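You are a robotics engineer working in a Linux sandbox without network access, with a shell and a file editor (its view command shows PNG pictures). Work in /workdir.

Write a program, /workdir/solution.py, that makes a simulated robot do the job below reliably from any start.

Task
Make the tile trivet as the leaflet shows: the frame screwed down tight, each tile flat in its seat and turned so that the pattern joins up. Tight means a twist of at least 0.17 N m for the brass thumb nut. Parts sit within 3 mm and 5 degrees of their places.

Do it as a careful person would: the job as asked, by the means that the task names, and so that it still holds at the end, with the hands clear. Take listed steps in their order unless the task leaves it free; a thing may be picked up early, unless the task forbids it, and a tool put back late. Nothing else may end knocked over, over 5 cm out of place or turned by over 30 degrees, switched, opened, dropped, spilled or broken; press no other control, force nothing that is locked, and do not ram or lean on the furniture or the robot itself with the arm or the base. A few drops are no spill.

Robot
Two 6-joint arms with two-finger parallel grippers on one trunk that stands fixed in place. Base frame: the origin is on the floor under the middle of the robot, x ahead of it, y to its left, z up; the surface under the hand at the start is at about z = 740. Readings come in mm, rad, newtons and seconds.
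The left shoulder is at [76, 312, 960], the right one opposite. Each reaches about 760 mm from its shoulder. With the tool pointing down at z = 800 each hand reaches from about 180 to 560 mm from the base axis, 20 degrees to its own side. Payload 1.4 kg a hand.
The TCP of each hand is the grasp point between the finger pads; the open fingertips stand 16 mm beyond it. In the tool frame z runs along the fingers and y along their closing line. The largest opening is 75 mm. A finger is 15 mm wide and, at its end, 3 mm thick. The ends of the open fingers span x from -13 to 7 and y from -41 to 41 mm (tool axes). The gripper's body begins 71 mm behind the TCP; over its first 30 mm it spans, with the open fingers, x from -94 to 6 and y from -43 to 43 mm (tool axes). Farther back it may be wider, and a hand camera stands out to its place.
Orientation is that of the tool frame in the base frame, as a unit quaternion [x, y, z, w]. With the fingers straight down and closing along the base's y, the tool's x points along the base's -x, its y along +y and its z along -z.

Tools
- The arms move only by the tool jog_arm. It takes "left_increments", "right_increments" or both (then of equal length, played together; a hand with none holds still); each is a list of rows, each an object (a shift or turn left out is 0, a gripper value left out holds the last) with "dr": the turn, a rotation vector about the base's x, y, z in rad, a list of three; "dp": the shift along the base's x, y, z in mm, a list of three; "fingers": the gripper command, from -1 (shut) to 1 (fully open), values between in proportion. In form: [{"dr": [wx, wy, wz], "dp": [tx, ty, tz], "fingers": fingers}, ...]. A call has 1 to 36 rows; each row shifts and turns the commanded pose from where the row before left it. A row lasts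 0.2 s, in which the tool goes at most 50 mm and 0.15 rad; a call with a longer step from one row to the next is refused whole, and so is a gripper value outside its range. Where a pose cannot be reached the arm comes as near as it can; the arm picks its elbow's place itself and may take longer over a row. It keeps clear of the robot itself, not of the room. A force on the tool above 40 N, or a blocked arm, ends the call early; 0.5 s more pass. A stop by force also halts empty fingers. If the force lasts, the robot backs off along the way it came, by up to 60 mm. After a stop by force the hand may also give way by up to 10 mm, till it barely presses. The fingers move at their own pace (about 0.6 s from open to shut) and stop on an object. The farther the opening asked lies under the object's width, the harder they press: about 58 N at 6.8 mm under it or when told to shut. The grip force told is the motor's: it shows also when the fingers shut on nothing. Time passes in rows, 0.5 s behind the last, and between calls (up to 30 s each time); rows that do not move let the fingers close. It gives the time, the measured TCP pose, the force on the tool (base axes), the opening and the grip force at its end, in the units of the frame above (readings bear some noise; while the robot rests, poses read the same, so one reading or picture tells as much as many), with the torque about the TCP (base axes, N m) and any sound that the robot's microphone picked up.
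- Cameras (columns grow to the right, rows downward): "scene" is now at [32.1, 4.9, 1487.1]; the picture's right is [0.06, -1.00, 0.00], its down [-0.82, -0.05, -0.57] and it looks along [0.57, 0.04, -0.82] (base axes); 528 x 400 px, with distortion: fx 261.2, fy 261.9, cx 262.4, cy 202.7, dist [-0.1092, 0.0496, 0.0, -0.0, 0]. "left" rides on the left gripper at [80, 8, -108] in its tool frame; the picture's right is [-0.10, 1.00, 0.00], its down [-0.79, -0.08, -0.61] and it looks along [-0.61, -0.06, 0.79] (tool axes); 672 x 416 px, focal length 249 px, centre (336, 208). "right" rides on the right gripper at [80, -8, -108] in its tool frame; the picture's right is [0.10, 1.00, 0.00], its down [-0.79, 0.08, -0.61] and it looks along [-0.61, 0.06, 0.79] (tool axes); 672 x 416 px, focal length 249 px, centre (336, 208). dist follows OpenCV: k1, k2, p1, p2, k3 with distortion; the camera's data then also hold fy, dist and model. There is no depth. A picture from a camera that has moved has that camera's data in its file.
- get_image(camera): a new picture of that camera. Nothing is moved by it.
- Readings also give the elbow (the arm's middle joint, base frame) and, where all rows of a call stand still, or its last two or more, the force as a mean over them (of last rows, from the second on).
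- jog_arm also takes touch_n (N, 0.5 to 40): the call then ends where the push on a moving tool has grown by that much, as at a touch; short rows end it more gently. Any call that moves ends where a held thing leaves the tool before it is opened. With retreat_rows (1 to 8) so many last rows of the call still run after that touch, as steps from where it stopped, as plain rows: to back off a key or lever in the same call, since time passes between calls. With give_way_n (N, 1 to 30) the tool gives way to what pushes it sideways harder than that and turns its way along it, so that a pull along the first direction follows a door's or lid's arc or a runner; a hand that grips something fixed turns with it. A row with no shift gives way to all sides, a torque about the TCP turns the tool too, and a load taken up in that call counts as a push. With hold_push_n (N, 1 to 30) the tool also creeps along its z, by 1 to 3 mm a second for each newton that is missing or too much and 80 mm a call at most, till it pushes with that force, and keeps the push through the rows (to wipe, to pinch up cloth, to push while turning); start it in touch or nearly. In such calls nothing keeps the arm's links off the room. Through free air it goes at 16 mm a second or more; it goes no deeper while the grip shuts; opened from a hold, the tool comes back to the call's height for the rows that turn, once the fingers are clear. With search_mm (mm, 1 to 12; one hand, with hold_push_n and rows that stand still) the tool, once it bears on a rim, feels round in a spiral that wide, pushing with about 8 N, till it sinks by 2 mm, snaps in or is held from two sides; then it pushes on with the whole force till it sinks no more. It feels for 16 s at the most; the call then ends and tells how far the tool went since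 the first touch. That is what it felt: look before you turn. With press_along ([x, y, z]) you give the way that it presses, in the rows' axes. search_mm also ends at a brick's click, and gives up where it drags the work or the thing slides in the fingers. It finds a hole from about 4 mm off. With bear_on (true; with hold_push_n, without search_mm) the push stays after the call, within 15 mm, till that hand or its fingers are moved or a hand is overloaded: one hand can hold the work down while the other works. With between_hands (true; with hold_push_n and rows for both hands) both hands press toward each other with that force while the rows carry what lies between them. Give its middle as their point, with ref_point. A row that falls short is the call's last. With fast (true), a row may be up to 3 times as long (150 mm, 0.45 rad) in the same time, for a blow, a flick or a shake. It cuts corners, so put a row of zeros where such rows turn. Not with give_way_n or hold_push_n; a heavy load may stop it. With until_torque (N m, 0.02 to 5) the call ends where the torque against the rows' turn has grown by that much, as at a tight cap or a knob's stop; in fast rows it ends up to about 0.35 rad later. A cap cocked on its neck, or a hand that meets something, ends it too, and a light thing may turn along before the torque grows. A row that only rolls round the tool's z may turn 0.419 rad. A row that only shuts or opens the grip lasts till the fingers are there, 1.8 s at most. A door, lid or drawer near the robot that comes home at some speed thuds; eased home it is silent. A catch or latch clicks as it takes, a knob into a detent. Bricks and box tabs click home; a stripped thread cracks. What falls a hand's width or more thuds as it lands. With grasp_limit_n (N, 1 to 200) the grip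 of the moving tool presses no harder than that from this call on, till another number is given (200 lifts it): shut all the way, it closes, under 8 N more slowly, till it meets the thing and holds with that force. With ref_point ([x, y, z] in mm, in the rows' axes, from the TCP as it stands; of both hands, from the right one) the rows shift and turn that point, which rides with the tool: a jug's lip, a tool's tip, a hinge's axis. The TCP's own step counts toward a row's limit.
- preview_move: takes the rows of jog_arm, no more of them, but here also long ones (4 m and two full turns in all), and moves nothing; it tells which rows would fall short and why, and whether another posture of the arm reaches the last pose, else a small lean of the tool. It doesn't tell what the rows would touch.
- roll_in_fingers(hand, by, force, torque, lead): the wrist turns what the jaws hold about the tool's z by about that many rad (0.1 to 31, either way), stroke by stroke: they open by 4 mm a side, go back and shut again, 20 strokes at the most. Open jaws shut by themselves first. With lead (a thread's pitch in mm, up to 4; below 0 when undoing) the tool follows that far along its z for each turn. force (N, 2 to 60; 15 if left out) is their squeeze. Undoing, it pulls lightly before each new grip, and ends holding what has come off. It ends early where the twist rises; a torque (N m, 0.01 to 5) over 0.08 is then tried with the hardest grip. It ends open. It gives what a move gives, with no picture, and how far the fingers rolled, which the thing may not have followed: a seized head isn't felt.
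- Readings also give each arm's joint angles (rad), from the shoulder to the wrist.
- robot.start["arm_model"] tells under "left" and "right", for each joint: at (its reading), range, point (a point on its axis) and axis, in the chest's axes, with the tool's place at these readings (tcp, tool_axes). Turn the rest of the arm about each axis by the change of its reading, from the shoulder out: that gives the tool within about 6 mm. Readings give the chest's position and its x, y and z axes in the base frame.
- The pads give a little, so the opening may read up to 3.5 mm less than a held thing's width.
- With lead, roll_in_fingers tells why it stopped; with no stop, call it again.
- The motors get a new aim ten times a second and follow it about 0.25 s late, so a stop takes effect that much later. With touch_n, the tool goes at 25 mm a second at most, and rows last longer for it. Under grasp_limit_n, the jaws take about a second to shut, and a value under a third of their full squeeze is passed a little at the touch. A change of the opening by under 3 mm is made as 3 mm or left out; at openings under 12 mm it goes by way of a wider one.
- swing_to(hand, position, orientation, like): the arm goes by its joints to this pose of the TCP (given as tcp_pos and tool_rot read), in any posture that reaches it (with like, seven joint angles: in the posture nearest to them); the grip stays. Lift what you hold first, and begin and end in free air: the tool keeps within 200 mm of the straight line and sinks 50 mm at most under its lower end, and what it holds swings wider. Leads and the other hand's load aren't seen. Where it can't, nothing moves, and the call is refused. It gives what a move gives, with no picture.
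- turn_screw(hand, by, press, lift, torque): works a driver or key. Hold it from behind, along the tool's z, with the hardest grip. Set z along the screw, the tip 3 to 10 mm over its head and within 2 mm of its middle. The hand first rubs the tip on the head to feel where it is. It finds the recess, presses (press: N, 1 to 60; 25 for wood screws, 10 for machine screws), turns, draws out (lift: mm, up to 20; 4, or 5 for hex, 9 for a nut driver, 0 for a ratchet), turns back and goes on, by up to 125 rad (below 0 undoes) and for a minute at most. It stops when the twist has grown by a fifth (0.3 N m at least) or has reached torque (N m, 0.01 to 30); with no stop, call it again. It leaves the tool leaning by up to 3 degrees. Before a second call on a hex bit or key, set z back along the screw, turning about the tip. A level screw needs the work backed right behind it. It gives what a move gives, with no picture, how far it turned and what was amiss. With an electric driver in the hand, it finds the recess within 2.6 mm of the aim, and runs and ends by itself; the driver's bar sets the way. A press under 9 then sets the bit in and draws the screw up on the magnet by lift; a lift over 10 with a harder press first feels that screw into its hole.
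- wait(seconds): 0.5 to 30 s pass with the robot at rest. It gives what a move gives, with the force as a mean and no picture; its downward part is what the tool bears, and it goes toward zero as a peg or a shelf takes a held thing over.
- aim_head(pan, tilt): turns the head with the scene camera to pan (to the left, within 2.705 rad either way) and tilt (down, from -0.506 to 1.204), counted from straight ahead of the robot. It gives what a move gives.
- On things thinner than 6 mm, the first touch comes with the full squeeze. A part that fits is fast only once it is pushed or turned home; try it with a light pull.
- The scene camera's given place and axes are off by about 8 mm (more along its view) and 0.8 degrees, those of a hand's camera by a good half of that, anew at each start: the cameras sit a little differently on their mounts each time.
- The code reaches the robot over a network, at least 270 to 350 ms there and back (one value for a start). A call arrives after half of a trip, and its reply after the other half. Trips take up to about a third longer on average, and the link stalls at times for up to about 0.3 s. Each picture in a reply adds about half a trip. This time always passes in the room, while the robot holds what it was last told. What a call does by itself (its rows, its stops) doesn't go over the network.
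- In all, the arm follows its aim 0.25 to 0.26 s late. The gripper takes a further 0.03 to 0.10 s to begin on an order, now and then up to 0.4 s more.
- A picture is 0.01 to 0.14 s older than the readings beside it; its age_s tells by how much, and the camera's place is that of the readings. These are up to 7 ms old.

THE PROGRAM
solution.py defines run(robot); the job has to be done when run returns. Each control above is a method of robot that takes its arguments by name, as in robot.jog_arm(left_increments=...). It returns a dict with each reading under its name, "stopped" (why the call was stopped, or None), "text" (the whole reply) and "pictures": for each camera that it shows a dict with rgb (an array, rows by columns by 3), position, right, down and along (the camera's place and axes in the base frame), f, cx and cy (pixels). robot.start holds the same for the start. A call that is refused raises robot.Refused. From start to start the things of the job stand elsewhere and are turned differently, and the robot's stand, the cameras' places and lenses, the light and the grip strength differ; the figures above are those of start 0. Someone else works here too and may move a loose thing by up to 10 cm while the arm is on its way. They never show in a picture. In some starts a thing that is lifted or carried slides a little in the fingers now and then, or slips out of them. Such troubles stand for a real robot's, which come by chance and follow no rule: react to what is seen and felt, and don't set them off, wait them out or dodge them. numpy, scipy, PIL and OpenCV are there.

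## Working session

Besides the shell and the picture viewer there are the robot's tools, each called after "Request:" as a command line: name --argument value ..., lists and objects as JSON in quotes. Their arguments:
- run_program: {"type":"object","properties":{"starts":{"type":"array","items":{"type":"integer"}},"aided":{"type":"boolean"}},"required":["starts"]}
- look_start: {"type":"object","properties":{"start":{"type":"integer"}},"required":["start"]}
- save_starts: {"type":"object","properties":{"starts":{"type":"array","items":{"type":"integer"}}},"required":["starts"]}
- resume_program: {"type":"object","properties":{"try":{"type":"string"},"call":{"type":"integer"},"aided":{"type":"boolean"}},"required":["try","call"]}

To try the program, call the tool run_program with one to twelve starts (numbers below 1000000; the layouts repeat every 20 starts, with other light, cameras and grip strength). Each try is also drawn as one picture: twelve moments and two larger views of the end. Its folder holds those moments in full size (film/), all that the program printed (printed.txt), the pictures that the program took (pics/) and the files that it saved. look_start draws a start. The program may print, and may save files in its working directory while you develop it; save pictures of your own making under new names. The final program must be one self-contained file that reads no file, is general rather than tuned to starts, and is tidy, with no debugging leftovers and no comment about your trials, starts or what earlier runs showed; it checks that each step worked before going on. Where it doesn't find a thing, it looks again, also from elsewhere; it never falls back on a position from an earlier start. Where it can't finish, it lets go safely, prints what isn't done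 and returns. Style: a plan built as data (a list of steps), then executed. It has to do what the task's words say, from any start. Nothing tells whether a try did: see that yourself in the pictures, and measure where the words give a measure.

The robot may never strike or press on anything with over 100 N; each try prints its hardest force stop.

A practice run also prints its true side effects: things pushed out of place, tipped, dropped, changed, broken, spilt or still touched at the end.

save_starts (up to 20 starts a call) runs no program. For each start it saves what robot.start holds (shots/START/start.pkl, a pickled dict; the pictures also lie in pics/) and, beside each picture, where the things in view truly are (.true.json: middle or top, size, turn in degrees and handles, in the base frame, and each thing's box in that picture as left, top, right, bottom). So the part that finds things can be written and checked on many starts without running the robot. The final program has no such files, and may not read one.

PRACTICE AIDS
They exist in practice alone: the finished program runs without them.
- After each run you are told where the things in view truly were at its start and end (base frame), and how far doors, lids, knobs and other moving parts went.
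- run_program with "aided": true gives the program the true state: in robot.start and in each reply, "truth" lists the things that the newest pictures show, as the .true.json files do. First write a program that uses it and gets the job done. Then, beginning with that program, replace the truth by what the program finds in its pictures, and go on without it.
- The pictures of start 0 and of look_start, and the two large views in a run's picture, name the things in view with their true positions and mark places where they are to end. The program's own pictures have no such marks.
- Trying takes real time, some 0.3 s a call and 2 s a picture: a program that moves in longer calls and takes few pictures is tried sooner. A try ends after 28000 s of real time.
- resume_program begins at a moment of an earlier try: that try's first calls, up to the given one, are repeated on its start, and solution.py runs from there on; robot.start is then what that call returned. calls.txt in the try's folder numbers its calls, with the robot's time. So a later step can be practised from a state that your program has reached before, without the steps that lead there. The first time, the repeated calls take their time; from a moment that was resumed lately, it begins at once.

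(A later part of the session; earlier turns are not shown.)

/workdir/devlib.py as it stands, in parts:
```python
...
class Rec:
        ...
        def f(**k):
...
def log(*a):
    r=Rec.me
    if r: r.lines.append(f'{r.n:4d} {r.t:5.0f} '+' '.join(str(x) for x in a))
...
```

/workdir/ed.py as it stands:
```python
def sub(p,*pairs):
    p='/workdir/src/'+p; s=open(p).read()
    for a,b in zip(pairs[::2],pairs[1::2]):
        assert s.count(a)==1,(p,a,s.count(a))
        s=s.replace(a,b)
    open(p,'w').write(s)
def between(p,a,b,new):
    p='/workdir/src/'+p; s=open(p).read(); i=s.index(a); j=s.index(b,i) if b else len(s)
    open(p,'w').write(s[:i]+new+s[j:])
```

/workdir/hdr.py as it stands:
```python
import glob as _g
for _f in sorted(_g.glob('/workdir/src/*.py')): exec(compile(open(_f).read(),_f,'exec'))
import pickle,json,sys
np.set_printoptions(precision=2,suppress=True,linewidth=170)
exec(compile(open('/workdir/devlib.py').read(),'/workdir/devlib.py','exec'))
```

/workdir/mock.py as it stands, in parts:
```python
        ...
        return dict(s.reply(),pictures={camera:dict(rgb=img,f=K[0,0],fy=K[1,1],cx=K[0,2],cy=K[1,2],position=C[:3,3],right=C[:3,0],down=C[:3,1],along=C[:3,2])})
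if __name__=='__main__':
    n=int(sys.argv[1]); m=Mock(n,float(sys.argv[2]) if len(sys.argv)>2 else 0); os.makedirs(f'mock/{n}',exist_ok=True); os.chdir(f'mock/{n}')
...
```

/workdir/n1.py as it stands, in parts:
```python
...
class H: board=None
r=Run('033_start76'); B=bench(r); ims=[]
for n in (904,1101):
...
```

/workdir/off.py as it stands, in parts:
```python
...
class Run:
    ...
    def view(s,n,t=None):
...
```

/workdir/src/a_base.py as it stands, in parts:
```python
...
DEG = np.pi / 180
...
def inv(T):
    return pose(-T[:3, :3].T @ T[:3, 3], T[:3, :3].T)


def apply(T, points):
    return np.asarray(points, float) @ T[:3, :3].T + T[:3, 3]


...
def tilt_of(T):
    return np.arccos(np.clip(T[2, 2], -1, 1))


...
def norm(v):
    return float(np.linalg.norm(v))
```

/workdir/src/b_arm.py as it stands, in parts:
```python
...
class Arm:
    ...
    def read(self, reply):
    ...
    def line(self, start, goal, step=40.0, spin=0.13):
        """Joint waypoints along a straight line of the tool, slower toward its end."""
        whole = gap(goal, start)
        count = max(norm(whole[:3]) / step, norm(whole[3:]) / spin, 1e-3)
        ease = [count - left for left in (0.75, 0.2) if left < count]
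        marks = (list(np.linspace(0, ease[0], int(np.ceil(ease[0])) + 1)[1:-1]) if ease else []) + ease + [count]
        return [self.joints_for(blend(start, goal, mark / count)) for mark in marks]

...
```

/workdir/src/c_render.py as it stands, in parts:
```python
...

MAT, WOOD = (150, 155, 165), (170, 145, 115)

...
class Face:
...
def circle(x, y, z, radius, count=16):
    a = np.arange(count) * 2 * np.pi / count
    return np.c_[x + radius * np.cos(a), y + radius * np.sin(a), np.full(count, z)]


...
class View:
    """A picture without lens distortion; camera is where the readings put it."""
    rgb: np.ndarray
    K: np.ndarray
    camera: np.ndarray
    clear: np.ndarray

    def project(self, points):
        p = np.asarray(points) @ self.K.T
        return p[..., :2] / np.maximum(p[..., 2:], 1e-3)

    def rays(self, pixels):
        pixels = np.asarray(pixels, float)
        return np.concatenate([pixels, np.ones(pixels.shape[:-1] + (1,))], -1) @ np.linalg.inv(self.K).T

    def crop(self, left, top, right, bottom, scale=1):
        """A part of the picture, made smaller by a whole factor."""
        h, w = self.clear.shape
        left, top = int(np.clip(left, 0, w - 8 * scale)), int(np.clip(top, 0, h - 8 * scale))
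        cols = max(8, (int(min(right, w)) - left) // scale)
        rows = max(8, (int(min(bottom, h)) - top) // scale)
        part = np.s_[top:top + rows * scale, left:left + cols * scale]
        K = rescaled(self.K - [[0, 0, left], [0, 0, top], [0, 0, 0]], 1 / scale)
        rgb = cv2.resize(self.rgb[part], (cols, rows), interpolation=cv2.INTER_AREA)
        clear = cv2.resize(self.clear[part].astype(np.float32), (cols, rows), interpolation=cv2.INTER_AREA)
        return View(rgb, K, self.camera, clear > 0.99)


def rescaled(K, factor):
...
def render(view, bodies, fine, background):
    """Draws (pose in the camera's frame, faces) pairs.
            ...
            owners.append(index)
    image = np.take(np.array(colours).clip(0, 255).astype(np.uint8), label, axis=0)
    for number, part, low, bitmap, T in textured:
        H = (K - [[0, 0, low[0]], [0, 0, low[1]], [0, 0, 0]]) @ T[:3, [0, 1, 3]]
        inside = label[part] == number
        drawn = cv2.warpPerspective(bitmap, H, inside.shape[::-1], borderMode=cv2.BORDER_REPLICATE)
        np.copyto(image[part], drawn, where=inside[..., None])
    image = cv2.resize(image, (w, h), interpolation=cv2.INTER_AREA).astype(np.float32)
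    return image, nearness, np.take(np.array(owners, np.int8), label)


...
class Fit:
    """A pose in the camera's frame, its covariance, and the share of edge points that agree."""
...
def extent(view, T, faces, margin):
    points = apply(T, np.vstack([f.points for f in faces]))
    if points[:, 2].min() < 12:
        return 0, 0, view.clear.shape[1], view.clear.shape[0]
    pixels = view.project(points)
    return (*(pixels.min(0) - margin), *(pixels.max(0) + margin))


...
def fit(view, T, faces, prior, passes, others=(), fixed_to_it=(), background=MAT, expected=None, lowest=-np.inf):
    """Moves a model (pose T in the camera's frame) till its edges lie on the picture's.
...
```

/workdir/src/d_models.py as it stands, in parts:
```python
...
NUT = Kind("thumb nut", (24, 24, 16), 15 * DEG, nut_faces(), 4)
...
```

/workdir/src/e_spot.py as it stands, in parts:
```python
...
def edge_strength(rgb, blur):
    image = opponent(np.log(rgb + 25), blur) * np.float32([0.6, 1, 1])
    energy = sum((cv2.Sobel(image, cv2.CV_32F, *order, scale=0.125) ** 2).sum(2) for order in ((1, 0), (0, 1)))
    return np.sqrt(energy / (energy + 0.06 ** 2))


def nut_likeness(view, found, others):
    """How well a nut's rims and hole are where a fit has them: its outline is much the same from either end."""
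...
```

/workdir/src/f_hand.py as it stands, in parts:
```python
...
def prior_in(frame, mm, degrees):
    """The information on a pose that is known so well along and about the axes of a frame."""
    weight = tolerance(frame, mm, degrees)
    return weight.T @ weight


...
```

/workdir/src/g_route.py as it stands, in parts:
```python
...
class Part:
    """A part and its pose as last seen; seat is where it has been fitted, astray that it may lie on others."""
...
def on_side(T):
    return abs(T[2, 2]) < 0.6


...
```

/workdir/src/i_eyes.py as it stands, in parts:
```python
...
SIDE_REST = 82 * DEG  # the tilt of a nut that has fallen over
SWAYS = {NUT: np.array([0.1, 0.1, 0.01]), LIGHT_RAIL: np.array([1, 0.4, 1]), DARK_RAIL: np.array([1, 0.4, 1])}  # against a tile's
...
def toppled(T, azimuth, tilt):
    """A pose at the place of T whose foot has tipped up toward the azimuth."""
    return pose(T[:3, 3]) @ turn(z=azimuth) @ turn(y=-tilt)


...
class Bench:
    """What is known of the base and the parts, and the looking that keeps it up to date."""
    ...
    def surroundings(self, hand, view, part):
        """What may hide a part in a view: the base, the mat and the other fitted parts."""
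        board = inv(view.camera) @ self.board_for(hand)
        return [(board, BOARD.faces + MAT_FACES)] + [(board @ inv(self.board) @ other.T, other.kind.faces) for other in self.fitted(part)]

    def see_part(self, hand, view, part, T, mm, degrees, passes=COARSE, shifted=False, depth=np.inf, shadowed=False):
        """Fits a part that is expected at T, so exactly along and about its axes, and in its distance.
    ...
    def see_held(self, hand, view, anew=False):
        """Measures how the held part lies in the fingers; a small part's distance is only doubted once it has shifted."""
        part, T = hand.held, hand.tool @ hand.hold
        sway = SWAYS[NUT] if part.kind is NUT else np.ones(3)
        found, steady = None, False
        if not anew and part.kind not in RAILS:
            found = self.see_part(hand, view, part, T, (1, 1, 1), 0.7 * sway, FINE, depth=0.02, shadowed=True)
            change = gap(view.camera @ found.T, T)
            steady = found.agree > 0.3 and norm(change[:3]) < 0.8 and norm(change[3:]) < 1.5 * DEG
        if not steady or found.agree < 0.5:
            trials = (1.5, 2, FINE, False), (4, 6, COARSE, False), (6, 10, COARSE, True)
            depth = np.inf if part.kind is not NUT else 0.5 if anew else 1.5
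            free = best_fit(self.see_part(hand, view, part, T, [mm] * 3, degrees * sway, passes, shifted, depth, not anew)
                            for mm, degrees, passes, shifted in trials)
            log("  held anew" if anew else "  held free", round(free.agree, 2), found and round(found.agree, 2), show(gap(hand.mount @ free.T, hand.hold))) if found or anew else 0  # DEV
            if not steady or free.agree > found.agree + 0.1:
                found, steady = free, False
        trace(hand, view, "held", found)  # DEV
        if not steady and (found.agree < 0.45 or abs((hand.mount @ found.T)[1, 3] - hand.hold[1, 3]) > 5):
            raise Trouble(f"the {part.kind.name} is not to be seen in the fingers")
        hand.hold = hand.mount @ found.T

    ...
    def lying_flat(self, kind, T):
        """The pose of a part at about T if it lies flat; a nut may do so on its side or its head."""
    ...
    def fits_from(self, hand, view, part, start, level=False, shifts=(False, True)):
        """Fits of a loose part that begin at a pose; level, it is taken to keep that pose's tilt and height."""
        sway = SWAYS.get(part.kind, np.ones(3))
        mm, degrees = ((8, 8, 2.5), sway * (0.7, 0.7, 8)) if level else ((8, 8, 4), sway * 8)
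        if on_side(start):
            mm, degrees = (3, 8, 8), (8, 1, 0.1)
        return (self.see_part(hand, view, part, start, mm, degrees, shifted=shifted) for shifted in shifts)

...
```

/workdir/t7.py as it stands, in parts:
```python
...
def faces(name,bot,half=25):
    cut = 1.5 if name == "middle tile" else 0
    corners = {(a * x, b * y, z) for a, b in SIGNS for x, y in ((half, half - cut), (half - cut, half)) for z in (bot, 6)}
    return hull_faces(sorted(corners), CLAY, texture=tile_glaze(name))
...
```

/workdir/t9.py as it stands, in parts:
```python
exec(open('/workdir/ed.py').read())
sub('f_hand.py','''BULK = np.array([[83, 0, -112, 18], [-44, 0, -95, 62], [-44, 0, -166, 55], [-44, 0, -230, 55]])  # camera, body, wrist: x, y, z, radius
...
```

View /workdir/v/o.png

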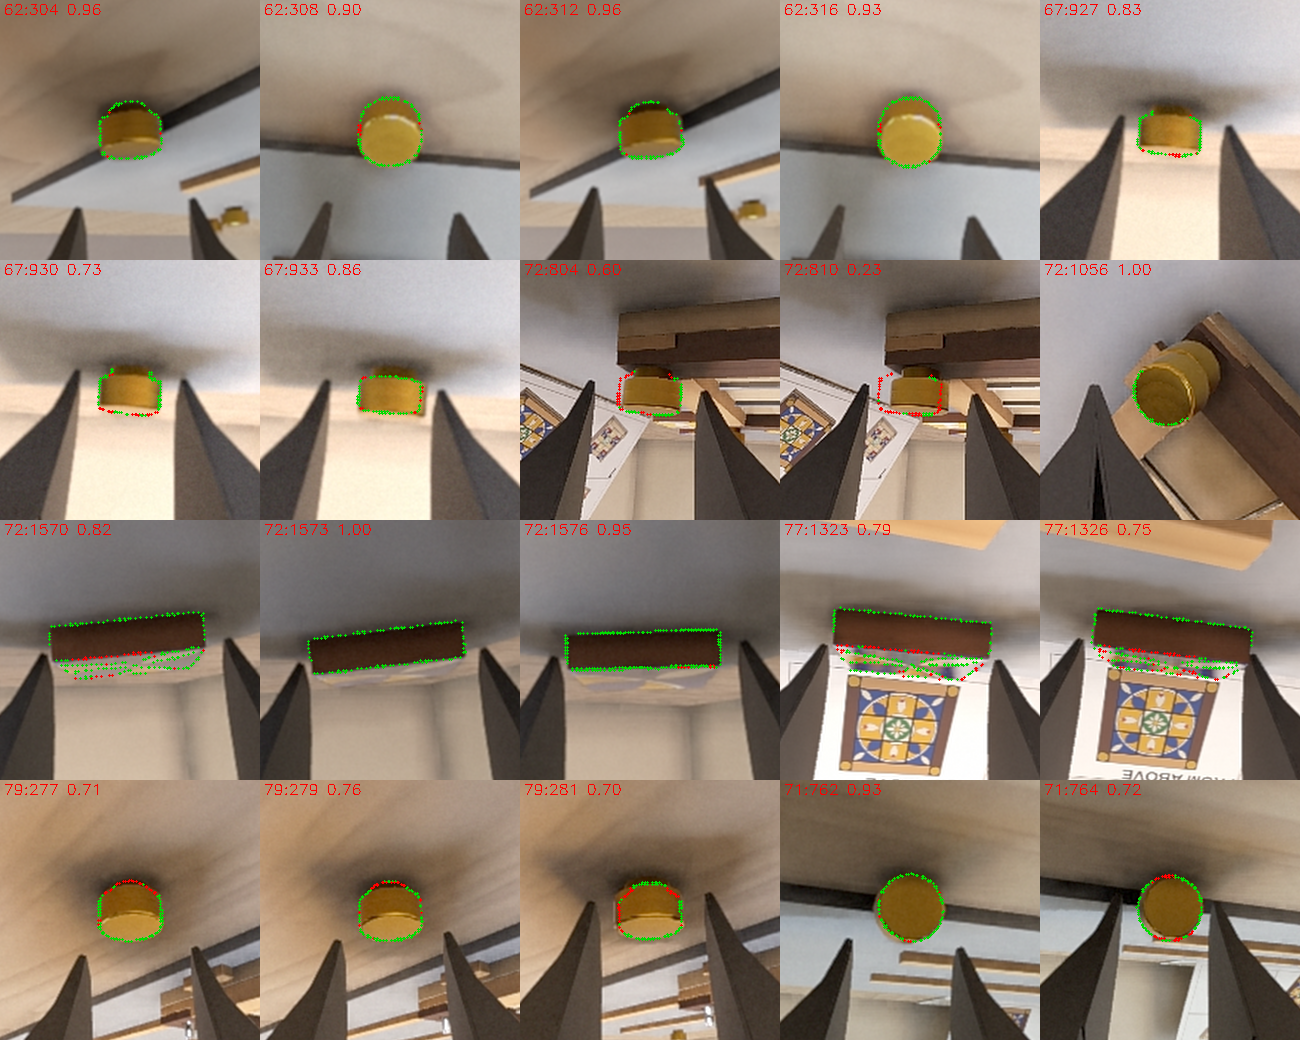

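```bash
cd /workdir && cat devlib.py | head -70; cat > n3.py <<'EOF'
exec(open('off.py').read())
items=[]
for d in sorted(glob.glob('runs/03[123]_start*'))+glob.glob('runs/025_start11'):
    name=d.split('/')[1]; r=Run(name)
    st=pickle.load(open(sorted(glob.glob(r.d+'/state*.pkl'),key=lambda f:int(f.split('state')[-1][:-4]))[2],'rb'))
    for t in r.traces:
        if t['what'] in('part','nut') and t['px'] is not None and len(t['px']):
            ext=np.ptp(t['px'].astype(float),axis=0).max()*t['T'][2,3]/249
            if ext<40 and t['n'] in r.F:
                v=r.view(t['n'],t); c=v.project(t['T'][:3,3]); v=v.crop(c[0]-80,c[1]-80,c[0]+80,c[1]+80)
                v.rgb=v.rgb.astype(np.uint8)
                items.append(dict(name=name,n=t['n'],view=dict(rgb=v.rgb,K=v.K,camera=v.camera,clear=v.clear),T=t['camera']@t['T'],agree=t['agree'],board=st['board'],opening=t['opening']))
pickle.dump(items,open('nuts2.pkl','wb'))
print(len(items), collections.Counter('side' if on_side(i['T']) else 'up' if i['T'][2,2]>0 else 'inv' for i in items))
EOF
python3 n3.py
```

```text
import pickle, time, traceback
np.set_printoptions(precision=1,suppress=True,linewidth=200)
class Rec:
    """dev only: records calls"""
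    me=None
    def __init__(s,r): s.r=r; s.start=r.start; s.Refused=r.Refused; s.calls=[]; s.t=0; s.n=0; s.truth=r.start.get('truth'); s.lines=[]; s.traces=[]; s.moves=[]; Rec.me=s
    def __getattr__(s,name):
        def f(**k):
            try: o=getattr(s.r,name)(**k)
            except s.Refused as e: s.calls.append((name,k,str(e))); log('REFUSED',name,str(e)[:200]); raise
            s.n+=1; s.t=o.get('time_s',s.t)
            if o.get('pictures') and 'truth' in o: s.truth=o['truth']
            if o.get('stopped'): log('STOPPED',o['stopped'])
            c=dict(o)
            if o.get('pictures'): c['pictures']={n:{a:b for a,b in p.items() if a!='rgb'} for n,p in o['pictures'].items()}
            s.calls.append((name,k,c))
            return o
        return f
    def save(s):
        open('log.txt','w').write('\n'.join(s.lines)+'\n')
        st=dict(s.start); st['pictures']={n:{a:b for a,b in p.items() if a!='rgb'} for n,p in st['pictures'].items()}
        pickle.dump(dict(start=st,calls=s.calls,traces=s.traces,moves=s.moves),open('rec.pkl','wb'))
def log(*a):
    r=Rec.me
    if r: r.lines.append(f'{r.n:4d} {r.t:5.0f} '+' '.join(str(x) for x in a))
def show(d):
    d=np.array(d,float); d[3:]/=DEG
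    return '['+' '.join(f'{x:.1f}' for x in d[:3])+(' | '+' '.join(f'{x:.1f}' for x in d[3:]) if len(d)>3 else '')+']'
def trace(hand,view,what,f):
    r=Rec.me
    if r: r.traces.append(dict(n=r.n,hand=hand.name,what=what,T=f.T,cov=f.cov,agree=f.agree,px=None if f.points is None else view.project(apply(f.T,f.points)).astype(np.float16),hits=f.hits,q=hand.q,camera=view.camera,mount=hand.mount,opening=hand.opening))
    if f.agree<.6: log('  weak',what,round(f.agree,2),f.count)
def describe(m):
    if m.hand is None: return 'NONE'
    t=m.grip.tool; side=np.arcsin(t[2,1])/DEG; lean=np.arctan2(-t[2,0],-t[2,2])/DEG
    return f"{m.hand.name} lean{lean:.0f} side{side:.0f} az{yaw_of(m.start@t@FINGERS_DOWN)/DEG:.0f} tip{apply(t,TIP)}"+(' rough' if m.grip.rough else '')+(' final' if m.final else f' to {m.end[:2,3]}')+f" cost{m.cost:.1f}"
_send=Arm.send
def _logged(self,c,*a,**k):
    q0=self.q.copy(); e=self.boost.copy(); _send(self,c,*a,**k)
    if Rec.me: Rec.me.moves.append((Rec.me.n,self.name,q0,np.array(c),self.q.copy(),e))
Arm.send=_logged
_run=run
def run(robot):
    r=Rec(robot); t0=time.process_time()
    try: (globals().get('experiment') or _run)(r)
    except Exception: log(traceback.format_exc()); print(traceback.format_exc()[-700:])
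    finally: log('cpu',round(time.process_time()-t0)); r.save(); print('calls',r.n,'time',r.t,'cpu',round(time.process_time()-t0))
KINDS={k.name:k for k in (LIGHT_RAIL,DARK_RAIL,NUT)+TILES}
def checkpoint(job,tag=''):
    r=Rec.me; log('CHECKPOINT',r.n,tag)
    st=dict(board=job.board,scene_camera=job.scene_camera,parts=[(p.kind.name,p.T,p.seat.name if p.seat else None,p.failures,p.astray) for p in job.parts],
      hands=[dict({k:v for k,v in vars(h).items() if k not in('robot','reply','held','sightings')},held=job.parts.index(h.held) if h.held else None) for h in job.hands])
    pickle.dump(st,open(f'state{r.n}.pkl','wb'))
def restore(job):
    import base64
    st=pickle.loads(base64.b64decode(STATE)); seats={s.name:s for s in SEATS}
    job.board,job.scene_camera=st['board'],st['scene_camera']
    job.parts=[Part(KINDS[k],T,seats.get(s),*f) for k,T,s,*f in st['parts']]; job.surveyed=True
    for h,d in zip(job.hands,st['hands']):
        vars(h).update(d); h.held=None if d['held'] is None else job.parts[d['held']]
def resumed(cls,robot):
    full=dict(FIRST); full.update({k:v for k,v in robot.start.items() if k!='pictures'}); robot.start=full
    for p in full['pictures'].values(): p['rgb']=np.zeros((4,4,3))
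    job=cls(robot); restore(job); return job
def truth_near(T):
    r=Rec.me
    if not r or not r.truth or not any('base' not in t['name'] and 'board' not in t['name'] for t in r.truth): return ''
    t=min((t for t in r.truth if 'base' not in t['name'] and 'board' not in t['name']),key=lambda t:norm(np.array(t['centre'])-T[:3,3]+[8,8,0]))
    return f"true {t['name'][:6]} {t['centre']} yaw{t['yaw']} tilt{t['tilt']}"
815 Counter({'up': 584, 'side': 197, 'inv': 34})
```

```bash
cd /workdir && python3 - <<'EOF'
exec(open('/workdir/ed.py').read())
sub('c_render.py','''    """A picture without lens distortion; camera is where the readings put it."""
    rgb: np.ndarray
    K: np.ndarray
    camera: np.ndarray
    clear: np.ndarray
''','''    """A picture without lens distortion; camera is where the readings put it."""
    rgb: np.ndarray
    K: np.ndarray
    camera: np.ndarray
    clear: np.ndarray
    shaded: bool = True

    @functools.cached_property
    def colours_only(self):
        return View(unshaded(self.rgb), self.K, self.camera, self.clear, False)
''','''        return View(rgb, K, self.camera, clear > 0.99)

''','''        return View(rgb, K, self.camera, clear > 0.99, self.shaded)


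def unshaded(rgb):
    """A picture with its light and shadow taken out."""
    return 130 * (rgb + OFFS) / (rgb.mean(2, keepdims=True) + OFFS) ** POW / 130 ** (1 - POW)

''','''    return image, nearness, np.take''','''    return image if view.shaded else unshaded(image), nearness, np.take''','''MAT, WOOD =''','''OFFS, POW = 10, 1
MAT, WOOD =''')
EOF
cat > n4.py <<'EOF'
exec(open('off.py').read())
items=pickle.load(open('nuts2.pkl','rb'))
class H: board=None
def load(i):
    d=i['view']; v=View(d['rgb'].astype(np.float32),d['K'],d['camera'],d['clear'])
    B=Bench.__new__(Bench); B.board=i['board']; B.parts=[]; return v,B
def tile(v,f,text,size=160,half=26):
    c=v.project(f.T[:3,3]); h=half*249/f.T[2,3]; k=size/2/h
    M=np.array([[k,0,size/2-k*c[0]],[0,k,size/2-k*c[1]]]); im=np.ascontiguousarray(cv2.warpAffine(v.rgb,M,(size,size),flags=cv2.INTER_LANCZOS4).clip(0,255)[...,::-1].astype(np.uint8))
    if f.points is not None:
        for p,hh in zip(v.project(apply(f.T,f.points)),f.hits): cv2.circle(im,tuple(int(x) for x in M@[*p,1]),1,(0,220,0) if hh else (0,0,255),-1)
    a,b=(tuple(int(x) for x in M@[*v.project(apply(f.T,p)),1]) for p in ((0,0,0),(0,0,-14)))
    cv2.line(im,a,b,(255,0,0),1); cv2.circle(im,b,2,(255,0,0),-1)
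    for j,t in enumerate(text.split('|')): cv2.putText(im,t,(3,12+j*(size-18)),0,.4,(0,0,255),1)
    return im
def sheet(ims,cols=8,out='v/o.png'):
    while len(ims)%cols: ims.append(ims[0]*0)
    cv2.imwrite(out,np.vstack([np.hstack(ims[i:i+cols]) for i in range(0,len(ims),cols)]))
def all_fits(v,B,T,flat):
    part=Part(NUT,T); out=[]
    for way in [(0,0),(0,np.pi)]+[(a,SIDE_REST) for a in np.arange(16)*np.pi/8]:
        start=B.lying_flat(NUT,toppled(T,*way))
        f=next(B.fits_from(H,v.colours_only if flat else v,part,start,shifts=(True,)))
        f.like=nut_likeness(v,f,B.surroundings(H,v,part)); out.append(f)
    return out
if __name__=='__main__' and len(sys.argv)>1:
    ims=[]
    for i in items:
        if i['name']=='033_start76' and i['n'] in (904,1101):
            v,B=load(i)
            for f in all_fits(v,B,i['T'],True)[2:]: ims.append(tile(v.colours_only,f,f'{f.agree:.2f} {f.like:.2f}'))
    sheet(ims)
EOF
python3 n4.py 1
```

```text
(no output)
```

View /workdir/v/o.png

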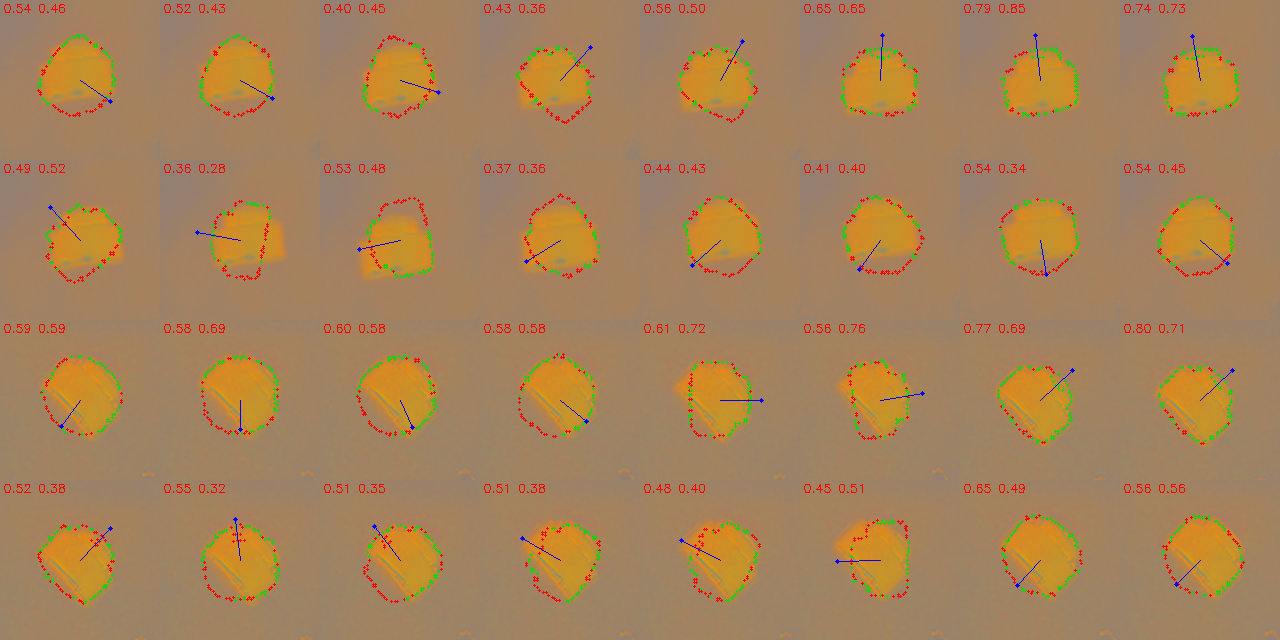

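```bash
cd /workdir && cat > n5.py <<'EOF'
import sys; args=sys.argv[1:]; sys.argv=sys.argv[:1]
exec(open('n4.py').read())
half=int(args[0]); out={}
def variant(v,B,part,start,mode):
    sway=SWAYS[NUT]; mm,deg=((3,8,8),(8,1,.1)) if on_side(start) else ((8,8,4),sway*8)
    if mode==0: return [B.see_part(H,v,part,start,mm,deg,shifted=True)]
    f=B.see_part(H,v.colours_only,part,start,mm,deg,shifted=True)
    guess=inv(v.camera)@start
    g=fit(v,f.T,NUT.faces,prior_in(guess,mm,deg),((1,2),(1,2)),B.surroundings(H,v,part),background=WOOD,expected=guess)
    return [f,g]
for k,i in enumerate(items):
    if k%2!=half: continue
    if not on_side(i['T']) and i['T'][2,2]>0 and i['agree']>.8 and k%8>1: continue
    v,B=load(i); part=Part(NUT,i['T']); res=[]
    for way in [(0,0),(0,np.pi)]+[(a,SIDE_REST) for a in np.arange(16)*np.pi/8]:
        start=B.lying_flat(NUT,toppled(i['T'],*way))
        fs=variant(v,B,part,start,0)+variant(v,B,part,start,1)
        for f in fs: f.like=nut_likeness(v,f,B.surroundings(H,v,part))
        res.append([dict(vars(f)) for f in fs])
    out[k]=res
pickle.dump(out,open(f'n5_{half}.pkl','wb'))
EOF
export OMP_NUM_THREADS=1 OPENBLAS_NUM_THREADS=1; time (timeout 570 python3 n5.py 0 & timeout 570 python3 n5.py 1; wait); ls -la n5_*
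```

```text
-rw-r--r-- 1 agent agent 33687133 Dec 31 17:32 n5_0.pkl
-rw-r--r-- 1 agent agent 32653164 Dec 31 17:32 n5_1.pkl
real	5m43.519s
user	11m10.833s
sys	0m0.661s
```

```bash
cd /workdir && cat > n6.py <<'EOF'
import sys; args=sys.argv[1:]; sys.argv=sys.argv[:1]
exec(open('n4.py').read())
R={}
for h in (0,1): R.update(pickle.load(open(f'n5_{h}.pkl','rb')))
def mk(d):
    f=Fit(d['T'],d['cov'],d['agree'],d['count'],d['points'],d['hits']); f.like=d['like']; return f
R={k:[[mk(d) for d in row] for row in res] for k,res in R.items()}
def ang(a,b): return np.arccos(np.clip(a.T[:3,2]@b.T[:3,2],-1,1))/DEG
def pick(res,m):
    if m<3: return max((r[m] for r in res),key=lambda f:f.like)
    if m==3: return max(res,key=lambda r:r[2].like+.6*r[1].agree)[2]
    if m==4: return max((r[j] for r in res for j in (0,2)),key=lambda f:f.like)
if args:
    dis=[k for k in sorted(R) if max(ang(pick(R[k],0),pick(R[k],m)) for m in(1,2,3))>20]
    print(len(R),len(dis))
    for m in range(4): print(m,np.percentile([pick(r,m).agree for r in R.values()],[2,10,50]),np.percentile([pick(r,m).like for r in R.values()],[2,10,50]))
    good=[k for k in R if R[k][0][0].agree>.9 and pick(R[k],0) is R[k][0][0]]
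    for m in (1,2): 
        d=[norm(R[k][0][m].T[:3,3])-norm(R[k][0][0].T[:3,3]) for k in good]; print('depth',m,len(good),np.mean(d),np.std(d))
    p=int(args[0]); ims=[]
    for k in dis[p*14:p*14+14]:
        v,B=load(items[k])
        for m in (0,1,2,3):
            f=pick(R[k],m); ims.append(tile(v,f,f"{k} {items[k]['name'][1:3]}/{items[k]['name'][9:]}:{items[k]['n']}|{f.agree:.2f} {f.like:.2f} t{tilt_of(v.camera@f.T)/DEG:.0f}"))
    sheet(ims)
EOF
python3 n6.py 0
```

```text
420 74
0 [0.5 0.7 0.9] [0.7 0.9 1.2]
1 [0.5 0.7 0.9] [0.7 0.9 1.1]
2 [0.5 0.7 0.9] [0.6 0.9 1.2]
3 [0.5 0.7 0.9] [0.6 0.9 1.2]
depth 1 94 1.198594223580861 2.6757354896778702
depth 2 94 0.05187131404415775 0.38140722768134455
```

View /workdir/v/o.png

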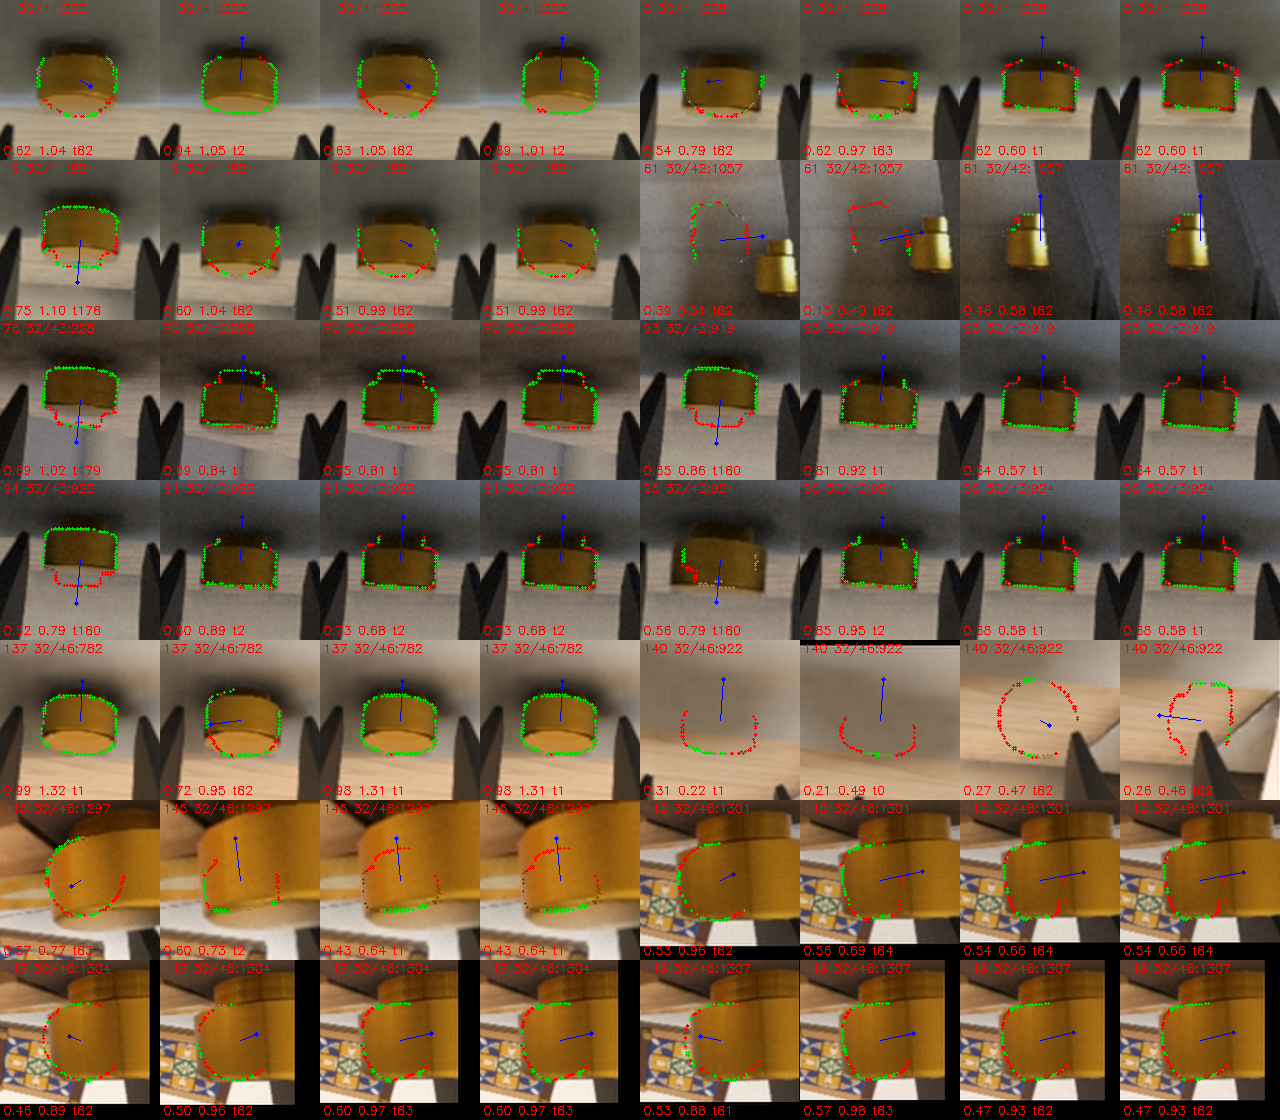

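```bash
cd /workdir && cat > n7.py <<'EOF'
import sys; sys.argv=sys.argv[:1]
exec(open('n6.py').read())
import re
logs={}
def label(i):
    L=logs.setdefault(i['name'],[(int(l.split()[0]),l) for l in open(f"runs/{i['name']}/log.txt") if l.strip() and l.split()[0].isdigit()])
    seen_with=False
    for n,l in L:
        if n<i['n']: continue
        if 'TROUBLE' in l or 'DRAG' in l or 'CHECKPOINT' in l: return None
        if 'TAKE' in l and n>i['n']: return None
        if 'held anew' in l: return i['T'][:3,2] if float(l.split()[4])>=.7 else None
def feats(v,B,f):
    others=B.surroundings(H,v,Part(NUT,f.T))
    part=v.crop(*extent(v,f.T,NUT.faces,7))
    marked=[Face(face.points,face.normal,np.full(3,120+70*round(face.normal[2]))) for face in NUT.faces[:-1]]
    marked.append(Face(NUT.faces[-1].points,NUT.faces[-1].normal,np.full(3,255)))
    drawn,_,owner=render(part,[(f.T,marked)]+others,3,(0,0,0))
    cover=cv2.resize(np.float32(owner==0),drawn.shape[1::-1],interpolation=cv2.INTER_AREA)
    drawn*=cover[...,None]
    body=np.uint8(owner[1::3,1::3]==0)
    near,inside=((ch(body,np.ones((3,3)))>0)&part.clear for ch in (cv2.dilate,cv2.erode))
    if inside.sum()<30: return np.zeros(7)
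    rims=np.corrcoef(edge_strength(drawn,.8)[near],edge_strength(part.rgb,.6)[near])[0,1]
    red=part.rgb[inside][:,0]
    hole=np.mean(red<.55*np.percentile(red,25))-np.mean(drawn[inside][:,0]>230)
    u=unshaded(part.rgb); c=(u[...,0]+u[...,1])/2-u[...,2]
    wide=(cv2.dilate(body,np.ones((11,11)))>0)&part.clear
    lo,hi=np.percentile(c[wide&~near],70) if (wide&~near).any() else 0,np.percentile(c[inside],50)
    brass=np.clip((c-lo)/max(hi-lo,20)*1.6-.3,0,1)
    m=cv2.GaussianBlur(cover,(0,0),.7)
    iou=np.minimum(brass,m)[wide].sum()/np.maximum(brass,m)[wide].sum()
    corr=np.corrcoef(np.clip(c,lo,hi)[wide],m[wide])[0,1]
    lum=np.log(part.rgb[...,0]+15); holem=(drawn[...,0]>230)&part.clear
    ring=(cv2.dilate(np.uint8(holem),np.ones((7,7)))>0)&~(cv2.dilate(np.uint8(holem),np.ones((3,3)))>0)&inside
    dark=np.clip(lum[ring].mean()-lum[holem].mean(),0,.6)-.3 if holem.sum()>5 and ring.any() else 0
    return np.nan_to_num([rims,f.agree,min(abs(hole),.05),iou,corr,(hi-lo)/100,dark])
hand={('033_start76',904):130,('033_start76',1101):140,('033_start76',1174):140}
D={}
for k,res in R.items():
    i=items[k]; lab=label(i)
    if (i['name'],i['n']) in hand: lab=toppled(np.eye(4),hand[i['name'],i['n']]*DEG,SIDE_REST)[:3,2]
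    v,B=load(i)
    D[k]=dict(lab=lab,X=np.array([[feats(v,B,f) for f in r] for r in res]),axes=np.array([[(v.camera@f.T)[:3,2] for f in r] for r in res]))
pickle.dump(D,open('n7.pkl','wb'))
print(sum(d['lab'] is not None for d in D.values()))
EOF
export OMP_NUM_THREADS=1 OPENBLAS_NUM_THREADS=1; time python3 n7.py 2>&1 | tail -3
cat > n8.py <<'EOF'
import pickle,numpy as np
from scipy.optimize import minimize
np.set_printoptions(precision=2,suppress=True,linewidth=170)
D=pickle.load(open('n7.pkl','rb')); K=[k for k in D if D[k]['lab'] is not None]
print(len(K),[sum(f(D[k]['lab'][2]) for k in K) for f in (lambda z:z>.6,lambda z:abs(z)<=.6,lambda z:z<-.6)])
names='rims agree hole iou corr contrast dark'.split()
def run(m,cols,w=None):
    X=np.array([D[k]['X'][:,m][:,cols] for k in K]); ok=np.array([D[k]['axes'][:,m]@D[k]['lab']>np.cos(.45) for k in K])
    use=ok.any(1)
    def loss(w):
        s=X[use]@w; s-=s.max(1,keepdims=True); e=np.exp(s); return -np.log((e*ok[use]).sum(1)/e.sum(1)+.003).sum()+.002*(w**2).sum()
    if w is None: w=minimize(loss,np.ones(len(cols))).x
    right=ok[np.arange(len(K)),(X@w).argmax(1)]
    print(m,[names[c] for c in cols],np.array(w),'wrong',(~right).sum(),[K[j] for j in np.nonzero(~right)[0]][:16])
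for m in range(3):
    run(m,[0,1,2],[1,.6,-5])
    for cols in([3],[4],[0,1,2],[0,1,3],[0,1,3,6],[0,1,4,6],[0,3,6],[0,1,2,3,4,6]): run(m,cols)
EOF
python3 n8.py
```

```text
numpy/lib/_function_base_impl.py:3066: RuntimeWarning: invalid value encountered in divide
  c /= stddev[None, :]
288
288 [np.int64(166), np.int64(102), np.int64(20)]
0 ['rims', 'agree', 'hole'] [ 1.   0.6 -5. ] wrong 41 [76, 94, 146, 148, 152, 334, 376, 448, 450, 476, 480, 526, 528, 542, 714, 720]
0 ['iou'] [90.51] wrong 112 [86, 120, 136, 144, 146, 160, 168, 216, 248, 290, 320, 360, 368, 370, 416, 424]
0 ['corr'] [82.87] wrong 122 [86, 88, 96, 120, 136, 144, 146, 148, 160, 168, 184, 216, 248, 290, 320, 360]
0 ['rims', 'agree', 'hole'] [14.55 11.34 36.54] wrong 27 [146, 148, 152, 448, 450, 526, 528, 542, 642, 702, 714, 790, 792, 794, 800, 19]
0 ['rims', 'agree', 'iou'] [10.13 12.69 24.22] wrong 25 [146, 148, 152, 448, 450, 542, 702, 704, 790, 792, 794, 800, 145, 147, 331, 449]
0 ['rims', 'agree', 'iou', 'dark'] [ 8.85 13.22 27.31  6.65] wrong 23 [146, 148, 152, 448, 450, 542, 702, 704, 790, 792, 794, 800, 145, 147, 449, 543]
0 ['rims', 'agree', 'corr', 'dark'] [ 9.58 12.19 15.19  5.33] wrong 24 [146, 148, 152, 448, 450, 542, 702, 704, 790, 792, 794, 800, 145, 147, 331, 449]
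0 ['rims', 'iou', 'dark'] [20.44 32.4  18.87] wrong 21 [146, 148, 152, 448, 450, 542, 706, 790, 792, 794, 800, 19, 145, 147, 449, 667]
0 ['rims', 'agree', 'hole', 'iou', 'corr', 'dark'] [ 9.82 13.36 25.33 30.26 -5.49  6.3 ] wrong 19 [146, 148, 152, 448, 450, 790, 792, 794, 800, 145, 147, 449, 667, 669, 701, 791]
1 ['rims', 'agree', 'hole'] [ 1.   0.6 -5. ] wrong 42 [146, 148, 152, 154, 332, 334, 448, 450, 476, 480, 488, 542, 632, 660, 702, 704]
1 ['iou'] [93.18] wrong 107 [80, 86, 88, 128, 144, 146, 148, 290, 320, 396, 424, 448, 450, 472, 540, 542]
1 ['corr'] [96.89] wrong 112 [80, 86, 88, 144, 146, 148, 184, 258, 290, 320, 344, 360, 396, 424, 448, 450]
1 ['rims', 'agree', 'hole'] [16.12 14.93 -6.31] wrong 36 [146, 148, 154, 332, 448, 450, 476, 542, 572, 600, 604, 660, 702, 704, 790, 792]
1 ['rims', 'agree', 'iou'] [16.48 14.17  7.67] wrong 35 [146, 148, 154, 448, 450, 476, 542, 572, 600, 604, 660, 702, 704, 790, 792, 794]
1 ['rims', 'agree', 'iou', 'dark'] [13.55 17.35 12.63  5.64] wrong 32 [146, 148, 448, 450, 476, 542, 604, 660, 702, 704, 790, 792, 794, 800, 19, 147]
1 ['rims', 'agree', 'corr', 'dark'] [14.03 17.07  6.44  4.76] wrong 34 [146, 148, 154, 448, 450, 476, 542, 604, 660, 702, 704, 790, 792, 794, 800, 19]
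1 ['rims', 'iou', 'dark'] [22.94 31.66 -0.06] wrong 36 [146, 148, 448, 450, 476, 480, 542, 660, 662, 700, 702, 704, 790, 792, 794, 800]
1 ['rims', 'agree', 'hole', 'iou', 'corr', 'dark'] [13.11 17.48 -3.65 20.53 -5.01  5.85] wrong 31 [146, 148, 448, 450, 476, 542, 604, 660, 702, 704, 790, 792, 800, 19, 147, 331]
2 ['rims', 'agree', 'hole'] [ 1.   0.6 -5. ] wrong 41 [146, 148, 152, 154, 332, 334, 448, 450, 454, 456, 476, 480, 542, 660, 668, 702]
2 ['iou'] [94.24] wrong 109 [120, 136, 144, 146, 148, 160, 200, 216, 248, 258, 290, 320, 344, 360, 424, 440]
2 ['corr'] [92.86] wrong 118 [16, 96, 120, 136, 144, 146, 148, 160, 200, 216, 248, 258, 290, 320, 360, 368]
2 ['rims', 'agree', 'hole'] [11.29 12.72 15.28] wrong 35 [146, 148, 152, 332, 334, 448, 450, 454, 476, 542, 660, 702, 704, 706, 790, 792]
2 ['rims', 'agree', 'iou'] [10.23 10.54 32.7 ] wrong 28 [146, 148, 332, 448, 450, 476, 542, 660, 702, 704, 790, 792, 794, 800, 145, 147]
2 ['rims', 'agree', 'iou', 'dark'] [ 9.17 10.57 33.75  1.77] wrong 27 [146, 148, 332, 448, 450, 476, 542, 660, 702, 704, 790, 792, 800, 145, 147, 449]
2 ['rims', 'agree', 'corr', 'dark'] [ 9.13 11.88 21.16  1.4 ] wrong 29 [146, 148, 152, 332, 448, 450, 476, 542, 660, 702, 704, 790, 792, 794, 800, 145]
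2 ['rims', 'iou', 'dark'] [15.91 43.74  0.54] wrong 30 [146, 148, 448, 450, 454, 476, 542, 660, 704, 706, 790, 792, 794, 800, 19, 145]
2 ['rims', 'agree', 'hole', 'iou', 'corr', 'dark'] [ 9.33 10.34  4.25 39.39 -6.23  2.02] wrong 27 [146, 148, 332, 448, 450, 476, 542, 660, 702, 704, 790, 792, 800, 145, 147, 449]
real	2m12.687s
user	2m11.534s
sys	0m0.222s
```

```bash
cd /workdir && cat > n9.py <<'EOF'
import sys; a9=sys.argv[1:]; sys.argv=sys.argv[:1]
exec(open('n6.py').read())
D=pickle.load(open('n7.pkl','rb')); w=np.array([1,1.1,0,2.6,0,0,.5]); ims=[]
bad=[]
for k,d in sorted(D.items()):
    if d['lab'] is None or 145<=k<=148: continue
    s=d['X']@w; ok=d['axes']@d['lab']>np.cos(.45)
    if not ok[s[:,0].argmax(),0] or not ok[s[:,2].argmax(),2]: bad.append(k)
print(bad,len(bad))
p=int(a9[0])
for k in bad[p*18:p*18+18]:
    d=D[k]; s=d['X']@w; v,B=load(items[k]); ok=d['axes']@d['lab']
    jl=np.where(ok[:,2]>np.cos(.45),s[:,2],ok[:,2]-9).argmax()
    for tag,j,m in (('L',jl,2),('0',s[:,0].argmax(),0),('2',s[:,2].argmax(),2)):
        f=R[k][j][m]; x=d['X'][j,m]
        ims.append(tile(v,f,f"{tag} {k} {items[k]['name'][1:3]}/{items[k]['name'][9:]}:{items[k]['n']}|{x[0]:.2f} {x[1]:.2f} {x[3]:.2f} t{tilt_of(v.camera@f.T)/DEG:.0f}",size=150))
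sheet(ims,9)
EOF
python3 n9.py 0
```

```text
[152, 332, 448, 449, 450, 476, 541, 542, 543, 660, 667, 669, 701, 702, 703, 704, 705, 706, 713, 790, 791, 792, 793, 794, 795, 800, 801] 27
```

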